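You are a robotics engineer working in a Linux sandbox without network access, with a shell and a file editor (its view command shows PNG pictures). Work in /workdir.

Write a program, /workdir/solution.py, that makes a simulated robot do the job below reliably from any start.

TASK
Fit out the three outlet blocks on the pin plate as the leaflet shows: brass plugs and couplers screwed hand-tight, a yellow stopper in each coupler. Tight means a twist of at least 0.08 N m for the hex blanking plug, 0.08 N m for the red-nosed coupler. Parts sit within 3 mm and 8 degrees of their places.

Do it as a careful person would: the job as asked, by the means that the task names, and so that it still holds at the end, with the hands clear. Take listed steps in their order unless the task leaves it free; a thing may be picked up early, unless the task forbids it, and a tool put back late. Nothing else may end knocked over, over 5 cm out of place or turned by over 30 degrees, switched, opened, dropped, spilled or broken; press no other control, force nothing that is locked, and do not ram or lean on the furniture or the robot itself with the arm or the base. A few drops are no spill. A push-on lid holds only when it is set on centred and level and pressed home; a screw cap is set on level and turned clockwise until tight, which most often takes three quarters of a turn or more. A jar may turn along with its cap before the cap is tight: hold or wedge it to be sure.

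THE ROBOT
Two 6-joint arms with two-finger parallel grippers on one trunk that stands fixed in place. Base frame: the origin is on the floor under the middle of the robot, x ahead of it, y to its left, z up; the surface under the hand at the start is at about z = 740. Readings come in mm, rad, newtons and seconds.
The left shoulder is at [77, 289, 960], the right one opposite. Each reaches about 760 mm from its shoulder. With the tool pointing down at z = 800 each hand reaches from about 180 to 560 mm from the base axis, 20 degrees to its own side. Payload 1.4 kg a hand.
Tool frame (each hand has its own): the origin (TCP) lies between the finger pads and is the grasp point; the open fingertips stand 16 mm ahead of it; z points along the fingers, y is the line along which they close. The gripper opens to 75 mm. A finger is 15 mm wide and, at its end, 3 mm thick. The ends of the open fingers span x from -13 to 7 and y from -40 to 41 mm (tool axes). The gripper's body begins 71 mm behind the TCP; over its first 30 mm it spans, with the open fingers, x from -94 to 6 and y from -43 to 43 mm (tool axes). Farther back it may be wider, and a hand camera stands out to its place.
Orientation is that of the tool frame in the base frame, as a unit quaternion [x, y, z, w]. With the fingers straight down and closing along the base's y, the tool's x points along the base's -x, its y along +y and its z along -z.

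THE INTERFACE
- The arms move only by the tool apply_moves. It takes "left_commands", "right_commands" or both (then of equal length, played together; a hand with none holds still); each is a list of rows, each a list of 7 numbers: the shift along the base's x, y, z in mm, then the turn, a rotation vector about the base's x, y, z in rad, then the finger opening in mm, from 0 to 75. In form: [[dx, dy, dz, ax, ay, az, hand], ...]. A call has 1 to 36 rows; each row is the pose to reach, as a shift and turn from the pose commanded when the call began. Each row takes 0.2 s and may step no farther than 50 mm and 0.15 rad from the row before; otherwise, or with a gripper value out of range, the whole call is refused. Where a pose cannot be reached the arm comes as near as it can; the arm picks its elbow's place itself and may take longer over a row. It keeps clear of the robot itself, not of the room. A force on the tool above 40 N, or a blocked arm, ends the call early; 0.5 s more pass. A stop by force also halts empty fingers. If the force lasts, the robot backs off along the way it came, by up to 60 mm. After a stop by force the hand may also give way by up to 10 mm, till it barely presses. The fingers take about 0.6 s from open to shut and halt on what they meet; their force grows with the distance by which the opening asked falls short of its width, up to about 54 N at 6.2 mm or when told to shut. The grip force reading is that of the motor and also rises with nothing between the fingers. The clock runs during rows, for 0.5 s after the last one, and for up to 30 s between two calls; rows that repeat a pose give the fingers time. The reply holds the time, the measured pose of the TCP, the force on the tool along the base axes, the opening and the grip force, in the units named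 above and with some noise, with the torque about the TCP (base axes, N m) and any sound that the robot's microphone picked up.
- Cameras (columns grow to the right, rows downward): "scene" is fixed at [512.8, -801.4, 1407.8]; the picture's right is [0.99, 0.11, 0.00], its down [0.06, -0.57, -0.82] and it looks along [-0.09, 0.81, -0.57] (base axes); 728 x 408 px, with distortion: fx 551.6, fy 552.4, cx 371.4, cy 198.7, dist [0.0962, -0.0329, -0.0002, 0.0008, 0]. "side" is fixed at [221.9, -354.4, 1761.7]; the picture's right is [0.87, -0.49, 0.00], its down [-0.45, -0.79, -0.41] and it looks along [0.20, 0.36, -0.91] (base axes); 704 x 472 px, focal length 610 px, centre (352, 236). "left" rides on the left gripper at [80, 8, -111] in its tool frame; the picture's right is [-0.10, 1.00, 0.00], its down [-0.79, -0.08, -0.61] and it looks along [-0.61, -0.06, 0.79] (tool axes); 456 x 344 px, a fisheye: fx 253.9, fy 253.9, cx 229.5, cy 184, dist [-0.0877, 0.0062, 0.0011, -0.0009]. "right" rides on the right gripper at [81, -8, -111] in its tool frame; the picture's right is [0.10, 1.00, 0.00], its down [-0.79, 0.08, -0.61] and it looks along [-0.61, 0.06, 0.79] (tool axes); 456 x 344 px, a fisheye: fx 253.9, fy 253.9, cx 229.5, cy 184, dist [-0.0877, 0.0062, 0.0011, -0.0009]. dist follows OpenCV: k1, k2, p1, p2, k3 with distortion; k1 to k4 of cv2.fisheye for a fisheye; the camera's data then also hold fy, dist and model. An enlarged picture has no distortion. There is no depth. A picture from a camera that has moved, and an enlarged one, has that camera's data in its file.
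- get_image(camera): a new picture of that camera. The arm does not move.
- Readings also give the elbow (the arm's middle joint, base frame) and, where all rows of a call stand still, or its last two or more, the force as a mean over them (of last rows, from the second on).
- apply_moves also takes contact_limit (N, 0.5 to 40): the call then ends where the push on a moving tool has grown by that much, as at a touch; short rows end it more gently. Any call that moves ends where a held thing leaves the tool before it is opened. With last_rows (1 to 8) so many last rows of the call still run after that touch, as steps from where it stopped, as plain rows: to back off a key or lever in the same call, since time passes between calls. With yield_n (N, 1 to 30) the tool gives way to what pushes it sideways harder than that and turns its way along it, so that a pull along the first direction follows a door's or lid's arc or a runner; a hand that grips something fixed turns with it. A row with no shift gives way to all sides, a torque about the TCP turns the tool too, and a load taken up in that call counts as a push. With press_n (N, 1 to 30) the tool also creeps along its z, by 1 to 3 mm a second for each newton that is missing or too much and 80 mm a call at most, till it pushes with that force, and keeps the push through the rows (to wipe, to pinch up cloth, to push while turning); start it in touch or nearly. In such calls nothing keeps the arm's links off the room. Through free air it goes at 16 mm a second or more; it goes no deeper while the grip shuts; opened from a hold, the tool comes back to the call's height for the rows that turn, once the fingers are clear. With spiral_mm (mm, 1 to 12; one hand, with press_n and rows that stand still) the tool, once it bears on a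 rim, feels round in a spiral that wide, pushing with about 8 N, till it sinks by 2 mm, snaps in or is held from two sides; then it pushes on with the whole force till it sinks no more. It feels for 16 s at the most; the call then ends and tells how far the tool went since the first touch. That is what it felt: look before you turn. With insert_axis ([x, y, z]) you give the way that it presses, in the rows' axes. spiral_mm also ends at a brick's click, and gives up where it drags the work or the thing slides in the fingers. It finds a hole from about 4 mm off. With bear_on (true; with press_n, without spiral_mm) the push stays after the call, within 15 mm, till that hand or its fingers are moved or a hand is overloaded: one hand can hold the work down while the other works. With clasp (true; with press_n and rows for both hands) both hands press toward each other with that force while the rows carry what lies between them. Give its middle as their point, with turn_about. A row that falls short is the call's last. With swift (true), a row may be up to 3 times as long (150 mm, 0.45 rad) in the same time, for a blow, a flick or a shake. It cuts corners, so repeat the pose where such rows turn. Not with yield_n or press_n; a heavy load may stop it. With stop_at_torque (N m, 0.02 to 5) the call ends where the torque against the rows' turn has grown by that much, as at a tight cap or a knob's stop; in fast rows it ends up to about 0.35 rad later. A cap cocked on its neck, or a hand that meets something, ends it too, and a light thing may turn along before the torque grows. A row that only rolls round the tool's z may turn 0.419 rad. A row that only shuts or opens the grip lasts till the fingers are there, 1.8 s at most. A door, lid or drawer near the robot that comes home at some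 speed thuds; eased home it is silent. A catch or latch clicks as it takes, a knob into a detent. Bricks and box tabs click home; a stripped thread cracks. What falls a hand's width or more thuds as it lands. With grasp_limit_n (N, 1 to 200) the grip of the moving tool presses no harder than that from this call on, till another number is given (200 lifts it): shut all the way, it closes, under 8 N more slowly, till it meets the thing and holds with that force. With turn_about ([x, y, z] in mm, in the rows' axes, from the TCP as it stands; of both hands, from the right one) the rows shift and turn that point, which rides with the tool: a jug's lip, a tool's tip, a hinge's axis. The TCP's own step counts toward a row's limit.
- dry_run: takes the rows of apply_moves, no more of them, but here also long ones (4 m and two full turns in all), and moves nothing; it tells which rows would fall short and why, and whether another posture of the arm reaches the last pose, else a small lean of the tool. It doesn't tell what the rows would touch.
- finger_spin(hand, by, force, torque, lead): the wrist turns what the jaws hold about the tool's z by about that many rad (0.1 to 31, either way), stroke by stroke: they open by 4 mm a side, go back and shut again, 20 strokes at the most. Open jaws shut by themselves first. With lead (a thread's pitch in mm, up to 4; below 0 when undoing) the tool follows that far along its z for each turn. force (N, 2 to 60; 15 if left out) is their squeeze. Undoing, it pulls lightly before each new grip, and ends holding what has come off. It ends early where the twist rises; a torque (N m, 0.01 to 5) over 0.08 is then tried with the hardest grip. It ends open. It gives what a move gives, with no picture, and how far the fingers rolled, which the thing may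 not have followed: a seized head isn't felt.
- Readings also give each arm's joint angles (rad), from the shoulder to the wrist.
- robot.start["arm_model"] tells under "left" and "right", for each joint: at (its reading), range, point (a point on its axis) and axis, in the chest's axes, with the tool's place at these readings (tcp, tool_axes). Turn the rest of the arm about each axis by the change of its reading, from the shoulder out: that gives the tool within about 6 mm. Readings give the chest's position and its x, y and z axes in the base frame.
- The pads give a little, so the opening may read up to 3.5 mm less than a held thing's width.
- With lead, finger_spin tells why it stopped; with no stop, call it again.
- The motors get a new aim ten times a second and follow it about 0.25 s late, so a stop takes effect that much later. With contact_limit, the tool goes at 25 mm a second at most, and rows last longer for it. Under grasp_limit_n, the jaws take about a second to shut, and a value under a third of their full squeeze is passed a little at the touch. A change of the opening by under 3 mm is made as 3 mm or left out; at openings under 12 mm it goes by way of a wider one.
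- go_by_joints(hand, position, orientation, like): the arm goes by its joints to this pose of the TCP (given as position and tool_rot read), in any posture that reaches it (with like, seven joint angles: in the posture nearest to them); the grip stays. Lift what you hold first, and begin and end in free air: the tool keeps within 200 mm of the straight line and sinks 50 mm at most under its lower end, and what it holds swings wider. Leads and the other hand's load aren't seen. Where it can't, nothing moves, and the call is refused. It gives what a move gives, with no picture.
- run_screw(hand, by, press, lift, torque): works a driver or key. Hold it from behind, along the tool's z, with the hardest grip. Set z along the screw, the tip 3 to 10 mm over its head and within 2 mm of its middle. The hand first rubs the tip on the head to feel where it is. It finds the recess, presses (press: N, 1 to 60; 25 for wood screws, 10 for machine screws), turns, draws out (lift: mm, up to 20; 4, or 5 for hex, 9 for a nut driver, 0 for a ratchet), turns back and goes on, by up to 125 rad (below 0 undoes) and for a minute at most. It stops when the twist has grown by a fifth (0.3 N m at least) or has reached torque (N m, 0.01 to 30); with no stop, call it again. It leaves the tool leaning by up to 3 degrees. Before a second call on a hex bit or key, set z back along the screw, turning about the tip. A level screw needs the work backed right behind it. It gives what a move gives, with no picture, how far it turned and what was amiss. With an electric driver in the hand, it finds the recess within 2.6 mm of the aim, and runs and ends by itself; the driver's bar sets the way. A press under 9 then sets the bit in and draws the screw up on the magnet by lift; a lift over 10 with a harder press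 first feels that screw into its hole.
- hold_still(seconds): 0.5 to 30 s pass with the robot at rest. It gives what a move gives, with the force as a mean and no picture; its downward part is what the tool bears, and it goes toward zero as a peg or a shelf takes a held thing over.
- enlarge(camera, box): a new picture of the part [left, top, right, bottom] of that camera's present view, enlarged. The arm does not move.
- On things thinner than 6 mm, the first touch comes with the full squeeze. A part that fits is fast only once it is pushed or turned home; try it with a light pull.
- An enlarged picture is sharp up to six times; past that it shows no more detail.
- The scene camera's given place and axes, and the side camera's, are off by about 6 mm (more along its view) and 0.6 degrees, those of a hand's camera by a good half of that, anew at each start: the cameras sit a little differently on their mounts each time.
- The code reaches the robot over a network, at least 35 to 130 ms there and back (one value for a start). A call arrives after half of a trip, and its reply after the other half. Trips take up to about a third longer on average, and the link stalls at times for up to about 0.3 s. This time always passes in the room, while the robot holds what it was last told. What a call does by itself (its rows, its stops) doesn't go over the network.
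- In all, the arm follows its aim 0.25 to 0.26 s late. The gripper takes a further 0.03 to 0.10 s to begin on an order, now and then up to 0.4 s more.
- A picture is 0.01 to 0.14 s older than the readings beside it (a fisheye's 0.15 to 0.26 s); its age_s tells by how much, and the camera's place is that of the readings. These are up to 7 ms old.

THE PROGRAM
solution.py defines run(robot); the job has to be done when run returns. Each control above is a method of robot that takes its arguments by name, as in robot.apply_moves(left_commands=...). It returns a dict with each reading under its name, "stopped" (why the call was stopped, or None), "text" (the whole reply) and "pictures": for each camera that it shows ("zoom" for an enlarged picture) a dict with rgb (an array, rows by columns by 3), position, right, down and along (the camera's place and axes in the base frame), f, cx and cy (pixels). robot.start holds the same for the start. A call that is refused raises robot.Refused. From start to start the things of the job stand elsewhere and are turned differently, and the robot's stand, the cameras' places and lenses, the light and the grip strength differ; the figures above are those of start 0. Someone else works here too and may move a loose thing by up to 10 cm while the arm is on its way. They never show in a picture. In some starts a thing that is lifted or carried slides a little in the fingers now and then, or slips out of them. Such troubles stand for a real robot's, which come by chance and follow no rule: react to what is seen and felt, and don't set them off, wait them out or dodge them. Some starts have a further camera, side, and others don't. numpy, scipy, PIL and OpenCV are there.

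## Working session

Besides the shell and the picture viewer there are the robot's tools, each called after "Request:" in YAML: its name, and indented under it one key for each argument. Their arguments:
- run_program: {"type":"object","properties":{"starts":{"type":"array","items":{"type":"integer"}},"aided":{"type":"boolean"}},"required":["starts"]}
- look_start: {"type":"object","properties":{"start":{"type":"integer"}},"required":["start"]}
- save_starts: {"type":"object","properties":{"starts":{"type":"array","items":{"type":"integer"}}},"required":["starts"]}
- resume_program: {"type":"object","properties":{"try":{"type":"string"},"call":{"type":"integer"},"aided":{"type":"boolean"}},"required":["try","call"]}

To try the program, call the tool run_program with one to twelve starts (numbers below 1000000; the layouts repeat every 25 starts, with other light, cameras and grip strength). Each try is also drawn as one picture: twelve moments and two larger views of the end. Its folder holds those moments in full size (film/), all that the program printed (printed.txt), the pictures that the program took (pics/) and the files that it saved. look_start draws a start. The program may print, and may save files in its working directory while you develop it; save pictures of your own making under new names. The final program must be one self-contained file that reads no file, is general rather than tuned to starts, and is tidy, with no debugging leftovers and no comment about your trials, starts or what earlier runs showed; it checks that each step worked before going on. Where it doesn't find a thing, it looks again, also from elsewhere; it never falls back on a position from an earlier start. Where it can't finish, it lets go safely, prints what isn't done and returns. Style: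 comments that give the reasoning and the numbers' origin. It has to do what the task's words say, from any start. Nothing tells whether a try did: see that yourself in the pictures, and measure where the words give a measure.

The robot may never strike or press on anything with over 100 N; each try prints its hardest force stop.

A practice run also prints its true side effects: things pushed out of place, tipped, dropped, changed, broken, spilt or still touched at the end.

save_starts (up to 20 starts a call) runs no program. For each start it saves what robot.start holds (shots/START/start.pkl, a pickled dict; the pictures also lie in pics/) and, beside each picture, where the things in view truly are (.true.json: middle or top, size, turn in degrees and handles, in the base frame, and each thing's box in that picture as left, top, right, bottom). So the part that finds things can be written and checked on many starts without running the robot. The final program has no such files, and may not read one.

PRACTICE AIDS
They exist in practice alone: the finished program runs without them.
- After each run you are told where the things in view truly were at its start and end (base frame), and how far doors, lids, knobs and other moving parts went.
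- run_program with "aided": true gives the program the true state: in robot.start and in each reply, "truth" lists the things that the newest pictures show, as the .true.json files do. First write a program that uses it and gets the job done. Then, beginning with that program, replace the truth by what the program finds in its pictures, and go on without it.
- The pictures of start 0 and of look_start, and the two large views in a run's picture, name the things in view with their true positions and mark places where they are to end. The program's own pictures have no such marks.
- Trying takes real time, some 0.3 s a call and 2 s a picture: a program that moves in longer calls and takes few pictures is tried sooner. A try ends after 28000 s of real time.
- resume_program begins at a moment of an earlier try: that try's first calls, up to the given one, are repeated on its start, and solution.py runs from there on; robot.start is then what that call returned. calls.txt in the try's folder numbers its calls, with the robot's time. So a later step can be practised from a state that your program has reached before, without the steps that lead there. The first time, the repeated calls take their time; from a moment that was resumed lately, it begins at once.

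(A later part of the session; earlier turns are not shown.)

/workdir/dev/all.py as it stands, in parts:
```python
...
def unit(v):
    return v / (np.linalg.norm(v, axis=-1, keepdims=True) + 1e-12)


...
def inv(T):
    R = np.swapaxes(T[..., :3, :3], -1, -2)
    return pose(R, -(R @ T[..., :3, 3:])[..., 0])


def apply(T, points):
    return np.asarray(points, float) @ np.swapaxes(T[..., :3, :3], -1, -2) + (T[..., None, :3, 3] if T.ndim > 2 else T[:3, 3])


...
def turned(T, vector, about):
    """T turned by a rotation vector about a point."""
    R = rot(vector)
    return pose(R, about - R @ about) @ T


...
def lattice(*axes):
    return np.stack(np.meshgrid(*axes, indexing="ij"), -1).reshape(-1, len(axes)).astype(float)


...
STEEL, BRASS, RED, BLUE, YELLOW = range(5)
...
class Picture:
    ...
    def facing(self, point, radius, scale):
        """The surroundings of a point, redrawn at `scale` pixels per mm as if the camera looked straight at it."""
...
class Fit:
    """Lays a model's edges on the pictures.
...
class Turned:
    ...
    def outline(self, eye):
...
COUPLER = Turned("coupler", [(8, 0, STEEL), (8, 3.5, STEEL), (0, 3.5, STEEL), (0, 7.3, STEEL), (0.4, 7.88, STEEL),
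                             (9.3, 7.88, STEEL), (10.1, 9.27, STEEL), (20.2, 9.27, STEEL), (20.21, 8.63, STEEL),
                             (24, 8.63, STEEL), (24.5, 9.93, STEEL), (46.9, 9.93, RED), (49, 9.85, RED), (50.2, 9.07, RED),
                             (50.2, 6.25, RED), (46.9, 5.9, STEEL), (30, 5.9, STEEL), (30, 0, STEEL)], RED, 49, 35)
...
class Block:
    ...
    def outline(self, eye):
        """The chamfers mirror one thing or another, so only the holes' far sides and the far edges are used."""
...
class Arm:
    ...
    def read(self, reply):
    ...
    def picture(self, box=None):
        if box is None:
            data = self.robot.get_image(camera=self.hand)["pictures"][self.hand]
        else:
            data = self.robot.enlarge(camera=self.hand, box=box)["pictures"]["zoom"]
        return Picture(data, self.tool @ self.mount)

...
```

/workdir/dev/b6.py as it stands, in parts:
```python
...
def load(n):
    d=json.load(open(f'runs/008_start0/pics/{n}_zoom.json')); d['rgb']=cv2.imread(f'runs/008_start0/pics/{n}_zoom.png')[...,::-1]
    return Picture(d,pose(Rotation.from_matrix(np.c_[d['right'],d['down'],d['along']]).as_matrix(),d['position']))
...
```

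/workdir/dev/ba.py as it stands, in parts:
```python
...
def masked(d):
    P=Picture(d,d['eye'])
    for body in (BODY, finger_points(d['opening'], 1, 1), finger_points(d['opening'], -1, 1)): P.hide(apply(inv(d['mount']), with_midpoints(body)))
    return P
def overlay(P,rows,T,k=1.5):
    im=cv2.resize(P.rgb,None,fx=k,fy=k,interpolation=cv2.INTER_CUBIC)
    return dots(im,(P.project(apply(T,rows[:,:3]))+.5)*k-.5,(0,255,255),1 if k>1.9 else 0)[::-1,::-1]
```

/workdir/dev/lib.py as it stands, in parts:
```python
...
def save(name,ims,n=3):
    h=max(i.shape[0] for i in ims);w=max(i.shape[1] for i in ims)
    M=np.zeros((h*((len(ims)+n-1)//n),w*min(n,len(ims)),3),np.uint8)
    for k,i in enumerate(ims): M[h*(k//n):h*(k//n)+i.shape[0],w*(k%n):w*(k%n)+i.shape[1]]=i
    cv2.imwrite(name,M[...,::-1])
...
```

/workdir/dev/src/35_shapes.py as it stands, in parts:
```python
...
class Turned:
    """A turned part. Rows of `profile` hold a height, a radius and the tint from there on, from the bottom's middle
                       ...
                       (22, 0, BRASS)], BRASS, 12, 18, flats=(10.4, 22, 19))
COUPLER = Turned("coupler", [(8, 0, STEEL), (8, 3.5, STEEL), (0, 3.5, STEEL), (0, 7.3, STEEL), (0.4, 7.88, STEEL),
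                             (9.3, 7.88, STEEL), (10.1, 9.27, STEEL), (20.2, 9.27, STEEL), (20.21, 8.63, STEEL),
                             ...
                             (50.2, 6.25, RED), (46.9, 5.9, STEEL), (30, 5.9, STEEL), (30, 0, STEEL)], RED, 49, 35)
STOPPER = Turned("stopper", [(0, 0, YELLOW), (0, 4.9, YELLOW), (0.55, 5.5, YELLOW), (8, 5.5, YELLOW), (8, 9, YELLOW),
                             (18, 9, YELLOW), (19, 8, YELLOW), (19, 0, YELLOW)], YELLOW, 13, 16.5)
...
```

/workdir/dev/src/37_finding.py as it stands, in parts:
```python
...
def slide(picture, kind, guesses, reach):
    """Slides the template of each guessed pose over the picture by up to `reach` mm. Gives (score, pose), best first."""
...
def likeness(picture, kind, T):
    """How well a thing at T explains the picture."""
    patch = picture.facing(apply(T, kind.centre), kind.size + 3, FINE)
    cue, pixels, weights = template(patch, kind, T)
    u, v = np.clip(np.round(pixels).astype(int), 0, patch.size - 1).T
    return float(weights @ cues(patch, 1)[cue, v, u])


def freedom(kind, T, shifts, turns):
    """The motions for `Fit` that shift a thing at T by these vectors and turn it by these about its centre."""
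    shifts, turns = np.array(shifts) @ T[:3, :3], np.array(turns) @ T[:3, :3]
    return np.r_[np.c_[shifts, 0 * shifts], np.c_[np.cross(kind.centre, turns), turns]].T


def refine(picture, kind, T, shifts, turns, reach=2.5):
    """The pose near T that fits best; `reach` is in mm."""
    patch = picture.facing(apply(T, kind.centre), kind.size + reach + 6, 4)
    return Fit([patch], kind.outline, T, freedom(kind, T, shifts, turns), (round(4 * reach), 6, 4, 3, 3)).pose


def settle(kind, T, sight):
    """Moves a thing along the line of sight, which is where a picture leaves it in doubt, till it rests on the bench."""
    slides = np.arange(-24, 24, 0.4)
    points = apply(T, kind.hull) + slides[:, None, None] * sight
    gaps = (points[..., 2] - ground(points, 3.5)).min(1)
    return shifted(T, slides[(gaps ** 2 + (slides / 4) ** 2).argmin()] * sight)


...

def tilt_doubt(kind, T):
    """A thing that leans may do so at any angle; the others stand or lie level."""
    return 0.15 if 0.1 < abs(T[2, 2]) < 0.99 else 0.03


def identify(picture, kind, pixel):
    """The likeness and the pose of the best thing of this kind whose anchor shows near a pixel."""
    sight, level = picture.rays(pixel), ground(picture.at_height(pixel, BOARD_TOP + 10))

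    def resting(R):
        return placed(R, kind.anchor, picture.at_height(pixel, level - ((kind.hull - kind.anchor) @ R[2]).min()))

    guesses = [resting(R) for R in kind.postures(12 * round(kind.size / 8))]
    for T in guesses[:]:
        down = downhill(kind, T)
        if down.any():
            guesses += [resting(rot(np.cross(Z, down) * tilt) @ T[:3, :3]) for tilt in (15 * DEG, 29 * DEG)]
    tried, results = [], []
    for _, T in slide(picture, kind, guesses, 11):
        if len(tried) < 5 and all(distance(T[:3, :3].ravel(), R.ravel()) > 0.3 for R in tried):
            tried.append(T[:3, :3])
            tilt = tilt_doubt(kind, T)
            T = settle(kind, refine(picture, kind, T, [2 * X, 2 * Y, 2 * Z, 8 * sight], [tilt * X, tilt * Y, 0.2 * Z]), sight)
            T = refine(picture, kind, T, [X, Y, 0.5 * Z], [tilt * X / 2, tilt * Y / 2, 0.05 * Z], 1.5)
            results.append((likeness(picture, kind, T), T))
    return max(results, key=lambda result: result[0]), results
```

View /tmp/m.png

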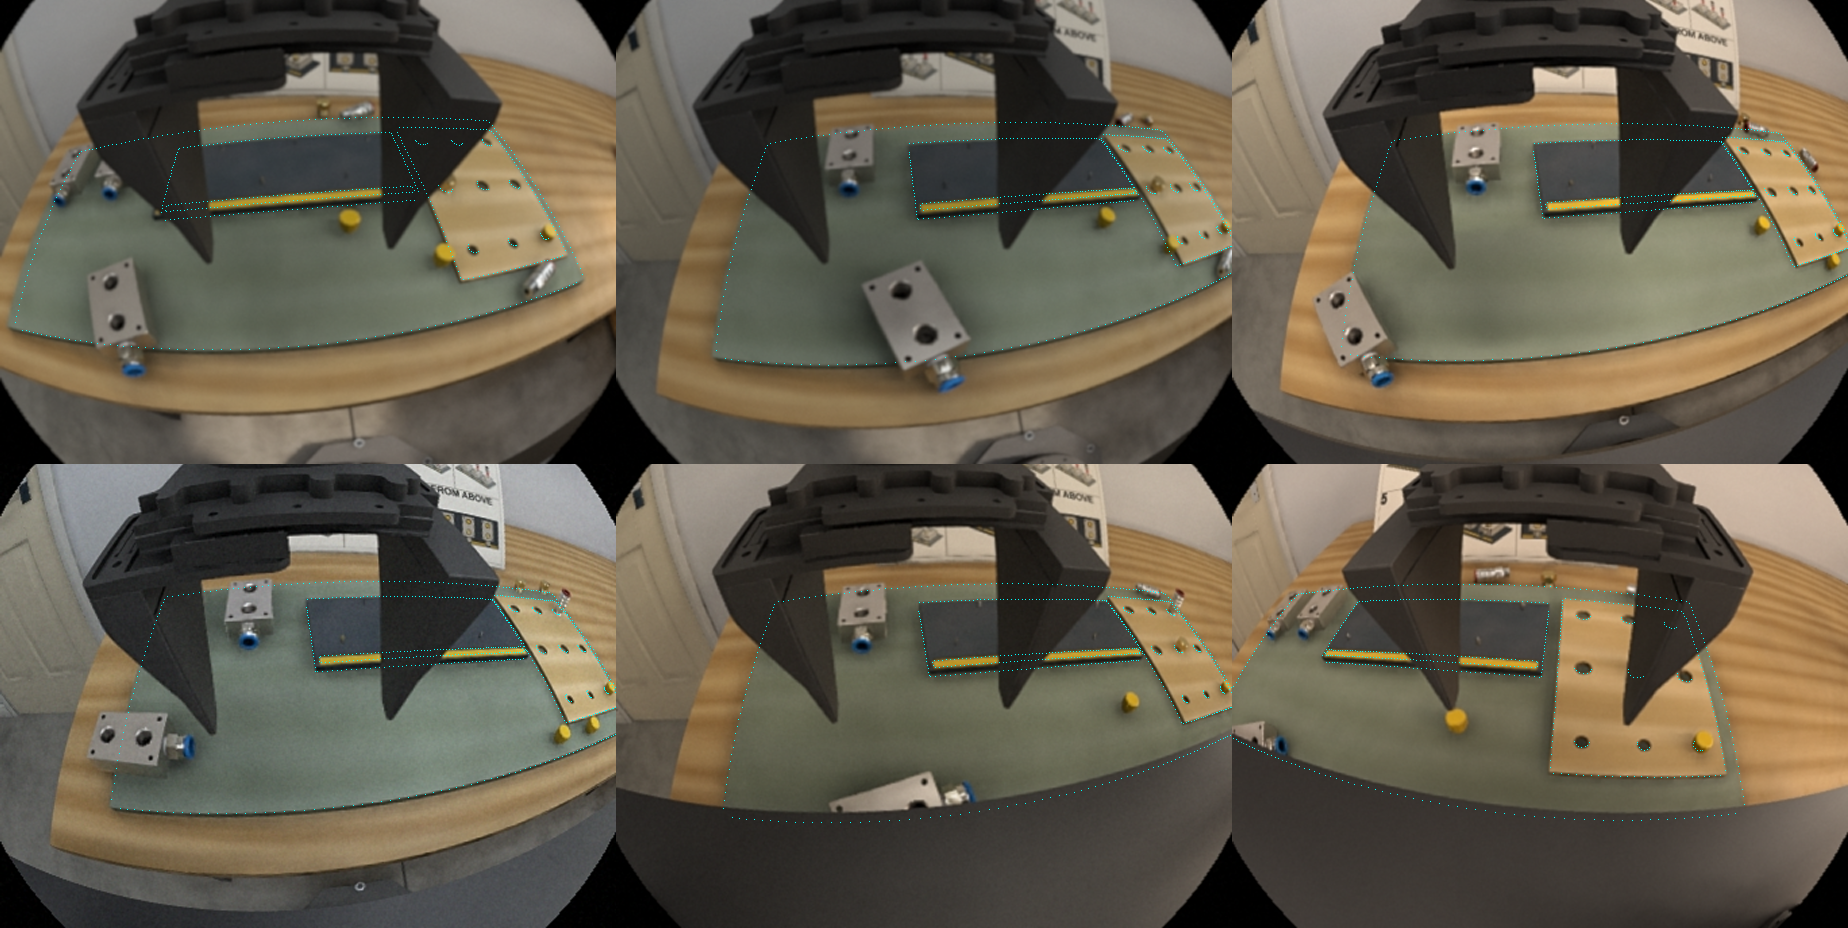

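```bash
cd /workdir; cat > /tmp/v.py <<'E'
exec(open('/workdir/dev/lib.py').read()); exec(open('dev/ba.py').read())
ims=[]
for kind,sel in ((COUPLER,(0,9,15,17)),):
    F=pickle.load(open('/tmp/found_%s.pkl'%kind.name,'rb'))
    for i in sel:
        d,T,s=F[i]; P=masked(d); Q=P.facing(apply(T,kind.centre),kind.size+2,110/(kind.size+2)); ims.append(overlay(Q,kind.outline(apply(inv(T),P.eye[:3,3])),T,2))
save('/tmp/m.png',ims,4)
E
python3 /tmp/v.py
```

```text
(no output)
```

View /tmp/m.png

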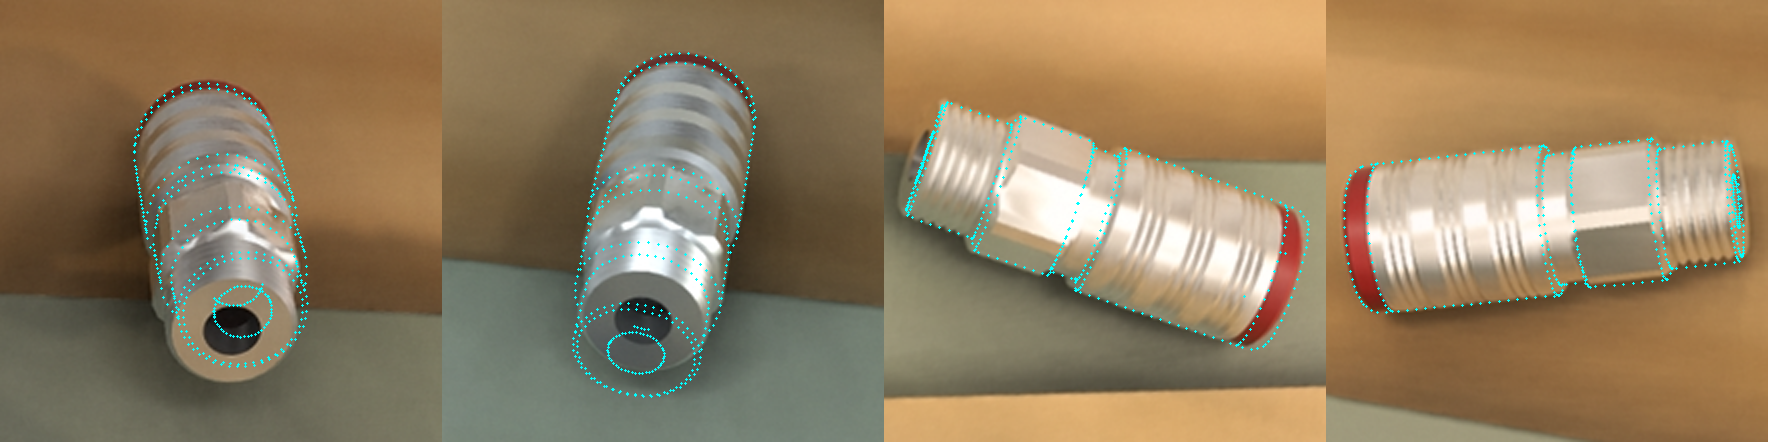

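```bash
cd /workdir; python3 - <<'E'
p='dev/src/35_shapes.py'; s=open(p).read()
i=s.index('COUPLER = Turned'); j=s.index('STOPPER = Turned')
s=s[:i]+'''COUPLER = Turned("coupler", [(24, 0, STEEL), (24, 3.5, STEEL), (0, 3.5, STEEL), (0, 7.4, STEEL), (1, 7.88, STEEL),
                             (9.3, 7.88, STEEL), (10.1, 9.27, STEEL), (20.2, 9.27, STEEL), (21.5, 8.63, STEEL),
                             (24.3, 8.63, STEEL), (24.3, 9.93, STEEL), (46.9, 9.93, RED), (49, 9.85, RED), (50.2, 9.07, RED),
                             (50.2, 6.25, RED), (46.9, 5.9, STEEL), (26, 5.9, STEEL), (26, 0, STEEL)], RED, 49, 35)
'''+s[j:]
open(p,'w').write(s)
p='dev/src/37_finding.py'; s=open(p).read()
i=s.index('def freedom'); j=s.index('def settle')
s=s[:i]+'''def refine(picture, kind, T, shifts, turns):
    """Fits the edges of a thing near T. It may shift by about these vectors and turn by these about its centre."""
    shifts, turns = np.array(shifts) @ T[:3, :3], np.array(turns) @ T[:3, :3]
    freedom = np.r_[np.c_[shifts, 0 * shifts], np.c_[np.cross(kind.centre, turns), turns]].T
    patch = picture.facing(apply(T, kind.centre), kind.size + 8, 4)
    return Fit([patch], kind.outline, T, freedom, (6, 4, 3, 3)).pose


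def track(picture, kind, T, reach, turns):
    """The best template within `reach` mm of T and about three times these turns from it."""
    for share in (2, 1):
        vectors = share * lattice(*[(0, -1, 1)] * len(turns)) @ np.array(turns)
        T = slide(picture, kind, [turned(T, vector, apply(T, kind.centre)) for vector in vectors], reach)[0][1]
        reach = 3
    return T


'''+s[j:]
i=s.index('def tilt_doubt'); j=s.index('def identify')
s=s[:i]+'''def follow_up(picture, kind, T, reach):
    """The likeness and the pose of a thing that rests on the bench within `reach` mm of T, and turned much like it."""
    sight = unit(apply(T, kind.centre) - picture.eye[:3, 3])
    leaning = 0.1 < abs(T[2, 2]) < 0.99  # then at any angle; else it is level
    tilt = 0.06 if leaning else 0.025
    T = track(picture, kind, T, reach, [1.2 / kind.size * Z] + leaning * [0.05 * unit(np.cross(Z, T[:3, 2]))])
    T = settle(kind, refine(picture, kind, T, [X, Y, Z, 8 * sight], [tilt * X, tilt * Y, 0.1 * Z]), sight)
    T = refine(picture, kind, T, [X, Y, Z], [tilt * X / 2, tilt * Y / 2, 0.05 * Z])
    return likeness(picture, kind, T), T


'''+s[j:]
i=s.index('            tilt = tilt_doubt'); j=s.index('    return max(results')
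s=s[:i]+'            results.append(follow_up(picture, kind, T, 4))\n'+s[j:]
s=s.replace("for _, T in slide(picture, kind, guesses, 11):\n        if len(tried) < 5 and","for score, T in (ranking := slide(picture, kind, guesses, 11)):\n        if len(tried) < 5 and score > ranking[0][0] - 0.15 and")
open(p,'w').write(s)
E
python3 dev/f1.py hex | cut -c1-50 | paste - -;  python3 dev/f1.py red- | cut -c1-50 | paste - -; python3 dev/f1.py twin | awk '{printf "%s/%s ", $3, $NF} END {print ""}';  python3 dev/f1.py yell | awk '{printf "%s ", $3} END {print ""}'
```

```text
Traceback (most recent call last):
  File "/workdir/dev/f1.py", line 14, in <module>
    t0=time.time(); (s,T),res=identify(P,kind,px)
                              ~~~~~~~~^^^^^^^^^^^
  File "/workdir/dev/all.py", line 701, in identify
    results.append(follow_up(picture, kind, T, 4))
                   ~~~~~~~~~^^^^^^^^^^^^^^^^^^^^^
  File "/workdir/dev/all.py", line 679, in follow_up
    T = track(picture, kind, T, reach, [1.2 / kind.size * Z] + leaning * [0.05 * unit(np.cross(Z, T[:3, 2]))])
                                                               ~~~~~~~~^~~~~~~~~~~~~~~~~~~~~~~~~~~~~~~~~~~~~~
TypeError: can't multiply sequence by non-int of type 'numpy.bool'
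Traceback (most recent call last):
  File "/workdir/dev/f1.py", line 14, in <module>
    t0=time.time(); (s,T),res=identify(P,kind,px)
                              ~~~~~~~~^^^^^^^^^^^
  File "/workdir/dev/all.py", line 701, in identify
    results.append(follow_up(picture, kind, T, 4))
                   ~~~~~~~~~^^^^^^^^^^^^^^^^^^^^^
  File "/workdir/dev/all.py", line 679, in follow_up
    T = track(picture, kind, T, reach, [1.2 / kind.size * Z] + leaning * [0.05 * unit(np.cross(Z, T[:3, 2]))])
                                                               ~~~~~~~~^~~~~~~~~~~~~~~~~~~~~~~~~~~~~~~~~~~~~~
TypeError: can't multiply sequence by non-int of type 'numpy.bool'
Traceback (most recent call last):
  File "/workdir/dev/f1.py", line 14, in <module>
    t0=time.time(); (s,T),res=identify(P,kind,px)
                              ~~~~~~~~^^^^^^^^^^^
  File "/workdir/dev/all.py", line 701, in identify
    results.append(follow_up(picture, kind, T, 4))
                   ~~~~~~~~~^^^^^^^^^^^^^^^^^^^^^
  File "/workdir/dev/all.py", line 679, in follow_up
    T = track(picture, kind, T, reach, [1.2 / kind.size * Z] + leaning * [0.05 * unit(np.cross(Z, T[:3, 2]))])
                                                               ~~~~~~~~^~~~~~~~~~~~~~~~~~~~~~~~~~~~~~~~~~~~~~
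TypeError: can't multiply sequence by non-int of type 'numpy.bool'
Traceback (most recent call last):
  File "/workdir/dev/f1.py", line 14, in <module>
    t0=time.time(); (s,T),res=identify(P,kind,px)
                              ~~~~~~~~^^^^^^^^^^^
  File "/workdir/dev/all.py", line 701, in identify
    results.append(follow_up(picture, kind, T, 4))
                   ~~~~~~~~~^^^^^^^^^^^^^^^^^^^^^
  File "/workdir/dev/all.py", line 679, in follow_up
    T = track(picture, kind, T, reach, [1.2 / kind.size * Z] + leaning * [0.05 * unit(np.cross(Z, T[:3, 2]))])
                                                               ~~~~~~~~^~~~~~~~~~~~~~~~~~~~~~~~~~~~~~~~~~~~~~
TypeError: can't multiply sequence by non-int of type 'numpy.bool'
```

```bash
cd /workdir; sed -i 's/leaning = 0.1 < abs(T\[2, 2\]) < 0.99 /leaning = bool(0.1 < abs(T[2, 2]) < 0.99) /' dev/src/37_finding.py
python3 dev/f1.py hex | cut -c1-50 | paste - -;  python3 dev/f1.py red- | cut -c1-50 | paste - -; python3 dev/f1.py twin | awk '{printf "%s/%s ", $3, $NF} END {print ""}';  python3 dev/f1.py yell | awk '{printf "%s ", $3} END {print ""}'
```

```text
0 25 0.36 [-0.67 -2.67  1.87] tilt 1/0 [0.36 0.35 	1 25 0.45 [-0.27 -0.06  0.82] tilt 0/0 [0.45 0.45 
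2 25 0.43 [-1.19  0.64  2.71] tilt 1/0 [0.43 0.43 	3 27 0.41 [-2.92 -2.22  0.52] tilt 0/0 [0.41 0.41 
4 27 0.47 [ 0.1  -0.11  1.29] tilt 89/90 [0.47 0.4	5 27 0.35 [0.23 0.29 0.32] tilt 1/0 [0.35 0.35 0.3
6 30 0.39 [-1.25  5.32  2.92] tilt 0/0 [0.39 0.39 	7 30 0.43 [ 0.18  0.8  -0.02] tilt 2/0 [0.41 0.41 
8 30 0.51 [ 0.68 -0.92  0.93] tilt 89/90 [0.51 0.5	9 32 0.44 [0.01 0.18 1.72] tilt 180/180 [0.43 0.21
10 32 0.38 [-0.45  0.36  2.14] tilt 1/0 [0.38 0.37	11 32 0.27 [ 0.14 -0.22  0.05] tilt 2/0 [0.26 0.27
12 38 0.37 [-0.22 -2.3   0.7 ] tilt 1/0 [0.37 0.37	13 38 0.47 [-5.22 -0.35  2.61] tilt 173/180 [0.47 
14 38 0.43 [0.43 0.12 0.74] tilt 1/0 [0.43 0.43 0.	15 41 -0.16 [  7.55 -16.22   1.98] tilt 89/90 [-0.
16 41 0.49 [0.01 0.09 0.66] tilt 0/0 [0.49 0.49 0.	17 41 0.47 [-0.11  0.74  2.64] tilt 0/0 [0.47 0.47
18 42 0.35 [-1.57  1.1   0.45] tilt 0/0 [0.35 0.35	19 42 0.34 [-0.06  0.28  1.95] tilt 1/0 [0.34 0.34
20 42 0.28 [0.06 0.78 1.58] tilt 1/0 [0.28 0.28 0.	21 43 0.44 [0.11 0.86 0.14] tilt 2/0 [0.44 0.44 0.
22 43 0.50 [-0.49 -0.55  1.  ] tilt 90/90 [0.5 0.5	23 43 0.46 [-0.24  0.22  0.09] tilt 1/0 [0.46 0.46
24 47 0.34 [-0.2   0.25  0.99] tilt 1/0 [0.34 0.34	25 47 0.36 [0.09 0.2  2.28] tilt 180/180 [0.36 0.3
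26 47 0.42 [-0.22  0.5   2.41] tilt 1/0 [0.42 0.42	
0 25 0.49 [ 0.57 -0.49  0.11] tilt 117/118 [0.27 0	1 25 0.64 [-0.29 -0.63  0.36] tilt 1/0 [0.64] 0.2s
2 25 0.57 [-0.43  0.18  1.41] tilt 91/91 [0.57 0.5	3 27 0.53 [ 0.63 -2.86  0.07] tilt 89/91 [0.53] 0.
4 27 0.64 [-0.25 -0.2   0.28] tilt 90/89 [0.64 0.6	5 27 0.68 [ 1.22  1.1  -1.96] tilt 1/0 [0.68] 0.2s
6 30 0.61 [-1.   -0.23 -1.15] tilt 90/91 [0.61 0.6	7 30 0.53 [-0.36 -0.71  1.32] tilt 90/91 [0.53] 0.
8 30 0.58 [ 2.06  0.77 -1.49] tilt 90/90 [0.57 0.5	9 32 0.49 [ 1.19  0.75 -0.85] tilt 117/118 [0.49 0
10 32 0.55 [0.23 2.22 0.77] tilt 90/91 [0.55] 0.1s	11 32 0.67 [ 0.86  0.03 -0.96] tilt 1/0 [0.67] 0.3
12 38 0.52 [ 0.36 -0.26 -0.24] tilt 90/91 [0.52 0.	13 38 0.58 [ 0.82 -1.19 -1.89] tilt 89/89 [0.58] 0
14 38 0.52 [ 0.65 -0.12  1.12] tilt 89/89 [0.52] 0	15 41 0.52 [ 0.66 -2.11 -1.61] tilt 81/91 [0.52 0.
16 41 0.64 [ 0.12 -2.79 -1.8 ] tilt 1/0 [0.64] 0.2	17 41 0.44 [1.1  3.28 0.53] tilt 87/89 [0.44] 0.2s
18 42 0.42 [-1.97  0.73  0.56] tilt 89/89 [0.42] 0	19 42 0.58 [-0.36  0.67  0.33] tilt 92/91 [0.58] 0
20 42 0.35 [-0.3   0.64  2.  ] tilt 101/89 [0.35 0	21 43 0.50 [-1.17 -1.95  1.91] tilt 91/91 [0.5] 0.
22 43 0.66 [-0.55 -2.74  0.2 ] tilt 92/91 [0.66] 0	23 43 0.65 [ 1.49  0.09 -1.42] tilt 112/113 [0.64 
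24 47 0.62 [ 1.44 -2.94 -0.4 ] tilt 89/89 [0.62 0.	25 47 0.56 [-0.52  0.27  1.8 ] tilt 91/91 [0.56 0.
26 47 0.31 [ 1.37 -1.89 -1.38] tilt 88/89 [0.31] 0	
0.81/0.4s 0.81/0.3s 0.81/0.3s 0.79/0.3s 0.81/0.3s 0.82/0.3s 0.84/0.3s 0.83/0.3s 0.83/0.3s 0.81/0.3s 0.80/0.3s 0.82/0.3s 0.81/0.4s 0.83/0.3s 0.15/0.7s 0.35/0.4s 0.83/0.3s 0.84/0.3s 0.80/0.4s 0.82/0.3s 0.70/0.3s 0.83/0.3s 0.83/0.3s 0.14/0.7s 0.81/0.3s 0.82/0.3s 0.80/0.3s 
0.74 0.74 0.70 0.73 0.73 0.71 0.74 0.77 0.74 0.79 0.78 0.76 0.76 0.78 0.75 0.00 0.65 0.72 0.62 0.75 0.70 0.74 0.70 0.62 0.57 0.75 0.69 
```

```bash
cd /workdir && ls -la . dev dev/src && wc -l dev/src/*.py dev/*.py
```

```text
.:
total 88
drwxr-xr-x  7 agent agent  4096 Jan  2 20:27 .
drwxr-xr-x 22 root  root   4096 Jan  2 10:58 ..
drwxr-xr-x  4 agent agent  4096 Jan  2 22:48 dev
drwxr-xr-x  2 agent agent  4096 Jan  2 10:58 pics
drwxr-xr-x 33 agent agent  4096 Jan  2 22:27 runs
drwxr-xr-x 27 agent agent  4096 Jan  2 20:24 shots
-rw-r--r--  1 agent agent 59140 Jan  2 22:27 solution.py
drwxr-xr-x  3 agent agent  4096 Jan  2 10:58 start0

dev:
total 272
drwxr-xr-x 4 agent agent  4096 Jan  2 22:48 .
drwxr-xr-x 7 agent agent  4096 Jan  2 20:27 ..
-rw-r--r-- 1 agent agent   836 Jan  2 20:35 a1.py
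-rw-r--r-- 1 agent agent  1293 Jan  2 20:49 a10.py
-rw-r--r-- 1 agent agent  1125 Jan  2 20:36 a2.py
-rw-r--r-- 1 agent agent  1584 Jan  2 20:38 a3.py
-rw-r--r-- 1 agent agent  1564 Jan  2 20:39 a4.py
-rw-r--r-- 1 agent agent  3135 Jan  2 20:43 a5.py
-rw-r--r-- 1 agent agent  1292 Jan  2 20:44 a6.py
-rw-r--r-- 1 agent agent  1748 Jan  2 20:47 a7.py
-rw-r--r-- 1 agent agent  3133 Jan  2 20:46 a8.py
-rw-r--r-- 1 agent agent  2474 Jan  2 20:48 a9.py
-rw-r--r-- 1 agent agent 49723 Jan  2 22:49 all.py
-rw-r--r-- 1 agent agent   764 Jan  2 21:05 b1.py
-rw-r--r-- 1 agent agent   913 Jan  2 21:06 b2.py
-rw-r--r-- 1 agent agent   984 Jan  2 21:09 b3.py
-rw-r--r-- 1 agent agent   580 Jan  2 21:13 b4.py
-rw-r--r-- 1 agent agent   769 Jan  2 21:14 b5.py
-rw-r--r-- 1 agent agent  1751 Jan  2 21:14 b6.py
-rw-r--r-- 1 agent agent   661 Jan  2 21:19 b7.py
-rw-r--r-- 1 agent agent   545 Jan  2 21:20 b8.py
-rw-r--r-- 1 agent agent  1672 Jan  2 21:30 b9.py
-rw-r--r-- 1 agent agent  2239 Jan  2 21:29 ba.py
-rw-r--r-- 1 agent agent   428 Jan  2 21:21 build.py
-rw-r--r-- 1 agent agent  2159 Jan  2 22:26 c1.py
-rw-r--r-- 1 agent agent  1802 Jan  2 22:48 c2.py
-rw-r--r-- 1 agent agent  3239 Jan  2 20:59 e1.py
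-rw-r--r-- 1 agent agent  1228 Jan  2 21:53 e10.py
-rw-r--r-- 1 agent agent  1762 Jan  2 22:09 e11.py
-rw-r--r-- 1 agent agent  2923 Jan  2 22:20 e12.py
-rw-r--r-- 1 agent agent  2015 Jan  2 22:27 e13.py
-rw-r--r-- 1 agent agent  2703 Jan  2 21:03 e2.py
-rw-r--r-- 1 agent agent  1279 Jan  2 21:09 e3.py
-rw-r--r-- 1 agent agent  1282 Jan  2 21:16 e4.py
-rw-r--r-- 1 agent agent  2061 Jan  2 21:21 e5.py
-rw-r--r-- 1 agent agent   586 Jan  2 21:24 e6.py
-rw-r--r-- 1 agent agent  1549 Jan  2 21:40 e7.py
-rw-r--r-- 1 agent agent  1290 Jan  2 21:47 e8.py
-rw-r--r-- 1 agent agent  1075 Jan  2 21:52 e9.py
-rw-r--r-- 1 agent agent  1270 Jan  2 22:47 f1.py
-rw-r--r-- 1 agent agent   324 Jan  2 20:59 hooks.py
-rw-r--r-- 1 agent agent  2596 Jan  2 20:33 k.py
-rw-r--r-- 1 agent agent  1317 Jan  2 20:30 kin0.py
-rw-r--r-- 1 agent agent   884 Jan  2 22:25 lathe.py
-rw-r--r-- 1 agent agent  1282 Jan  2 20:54 lib.py
-rw-r--r-- 1 agent agent  1242 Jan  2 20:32 m0.py
-rw-r--r-- 1 agent agent   407 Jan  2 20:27 mont.py
drwxr-xr-x 2 agent agent  4096 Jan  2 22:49 src
drwxr-xr-x 2 agent agent  4096 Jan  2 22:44 src_old
-rw-r--r-- 1 agent agent   512 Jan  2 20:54 t1.py
-rw-r--r-- 1 agent agent   747 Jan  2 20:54 t2.py
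-rw-r--r-- 1 agent agent   592 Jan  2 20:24 tab.py
-rw-r--r-- 1 agent agent  4009 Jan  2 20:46 v0.py
-rw-r--r-- 1 agent agent  7974 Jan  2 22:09 xhelp.py
-rw-r--r-- 1 agent agent   260 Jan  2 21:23 zv.py

dev/src:
total 68
drwxr-xr-x 2 agent agent  4096 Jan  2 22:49 .
drwxr-xr-x 4 agent agent  4096 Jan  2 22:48 ..
-rw-r--r-- 1 agent agent  5478 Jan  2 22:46 10_geometry.py
-rw-r--r-- 1 agent agent 11567 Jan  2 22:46 20_pictures.py
-rw-r--r-- 1 agent agent  4394 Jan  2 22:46 30_bench.py
-rw-r--r-- 1 agent agent  8024 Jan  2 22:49 35_shapes.py
-rw-r--r-- 1 agent agent  6023 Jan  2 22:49 37_finding.py
-rw-r--r-- 1 agent agent 14237 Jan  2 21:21 40_arm.py
   161 dev/src/10_geometry.py
   216 dev/src/20_pictures.py
    82 dev/src/30_bench.py
   130 dev/src/35_shapes.py
   113 dev/src/37_finding.py
   279 dev/src/40_arm.py
    20 dev/a1.py
    20 dev/a10.py
    18 dev/a2.py
    33 dev/a3.py
    31 dev/a4.py
    62 dev/a5.py
    26 dev/a6.py
    31 dev/a7.py
    60 dev/a8.py
    46 dev/a9.py
   981 dev/all.py
    14 dev/b1.py
    17 dev/b2.py
    19 dev/b3.py
    10 dev/b4.py
    12 dev/b5.py
    24 dev/b6.py
    11 dev/b7.py
    10 dev/b8.py
    22 dev/b9.py
    35 dev/ba.py
     8 dev/build.py
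    32 dev/c1.py
    16 dev/c2.py
    51 dev/e1.py
    21 dev/e10.py
    26 dev/e11.py
    46 dev/e12.py
    27 dev/e13.py
    47 dev/e2.py
    21 dev/e3.py
    20 dev/e4.py
    37 dev/e5.py
     9 dev/e6.py
    27 dev/e7.py
    21 dev/e8.py
    15 dev/e9.py
    19 dev/f1.py
     7 dev/hooks.py
    56 dev/k.py
    32 dev/kin0.py
    19 dev/lathe.py
    23 dev/lib.py
    19 dev/m0.py
     9 dev/mont.py
    11 dev/t1.py
    13 dev/t2.py
    12 dev/tab.py
    79 dev/v0.py
   120 dev/xhelp.py
     5 dev/zv.py
  3331 total
```

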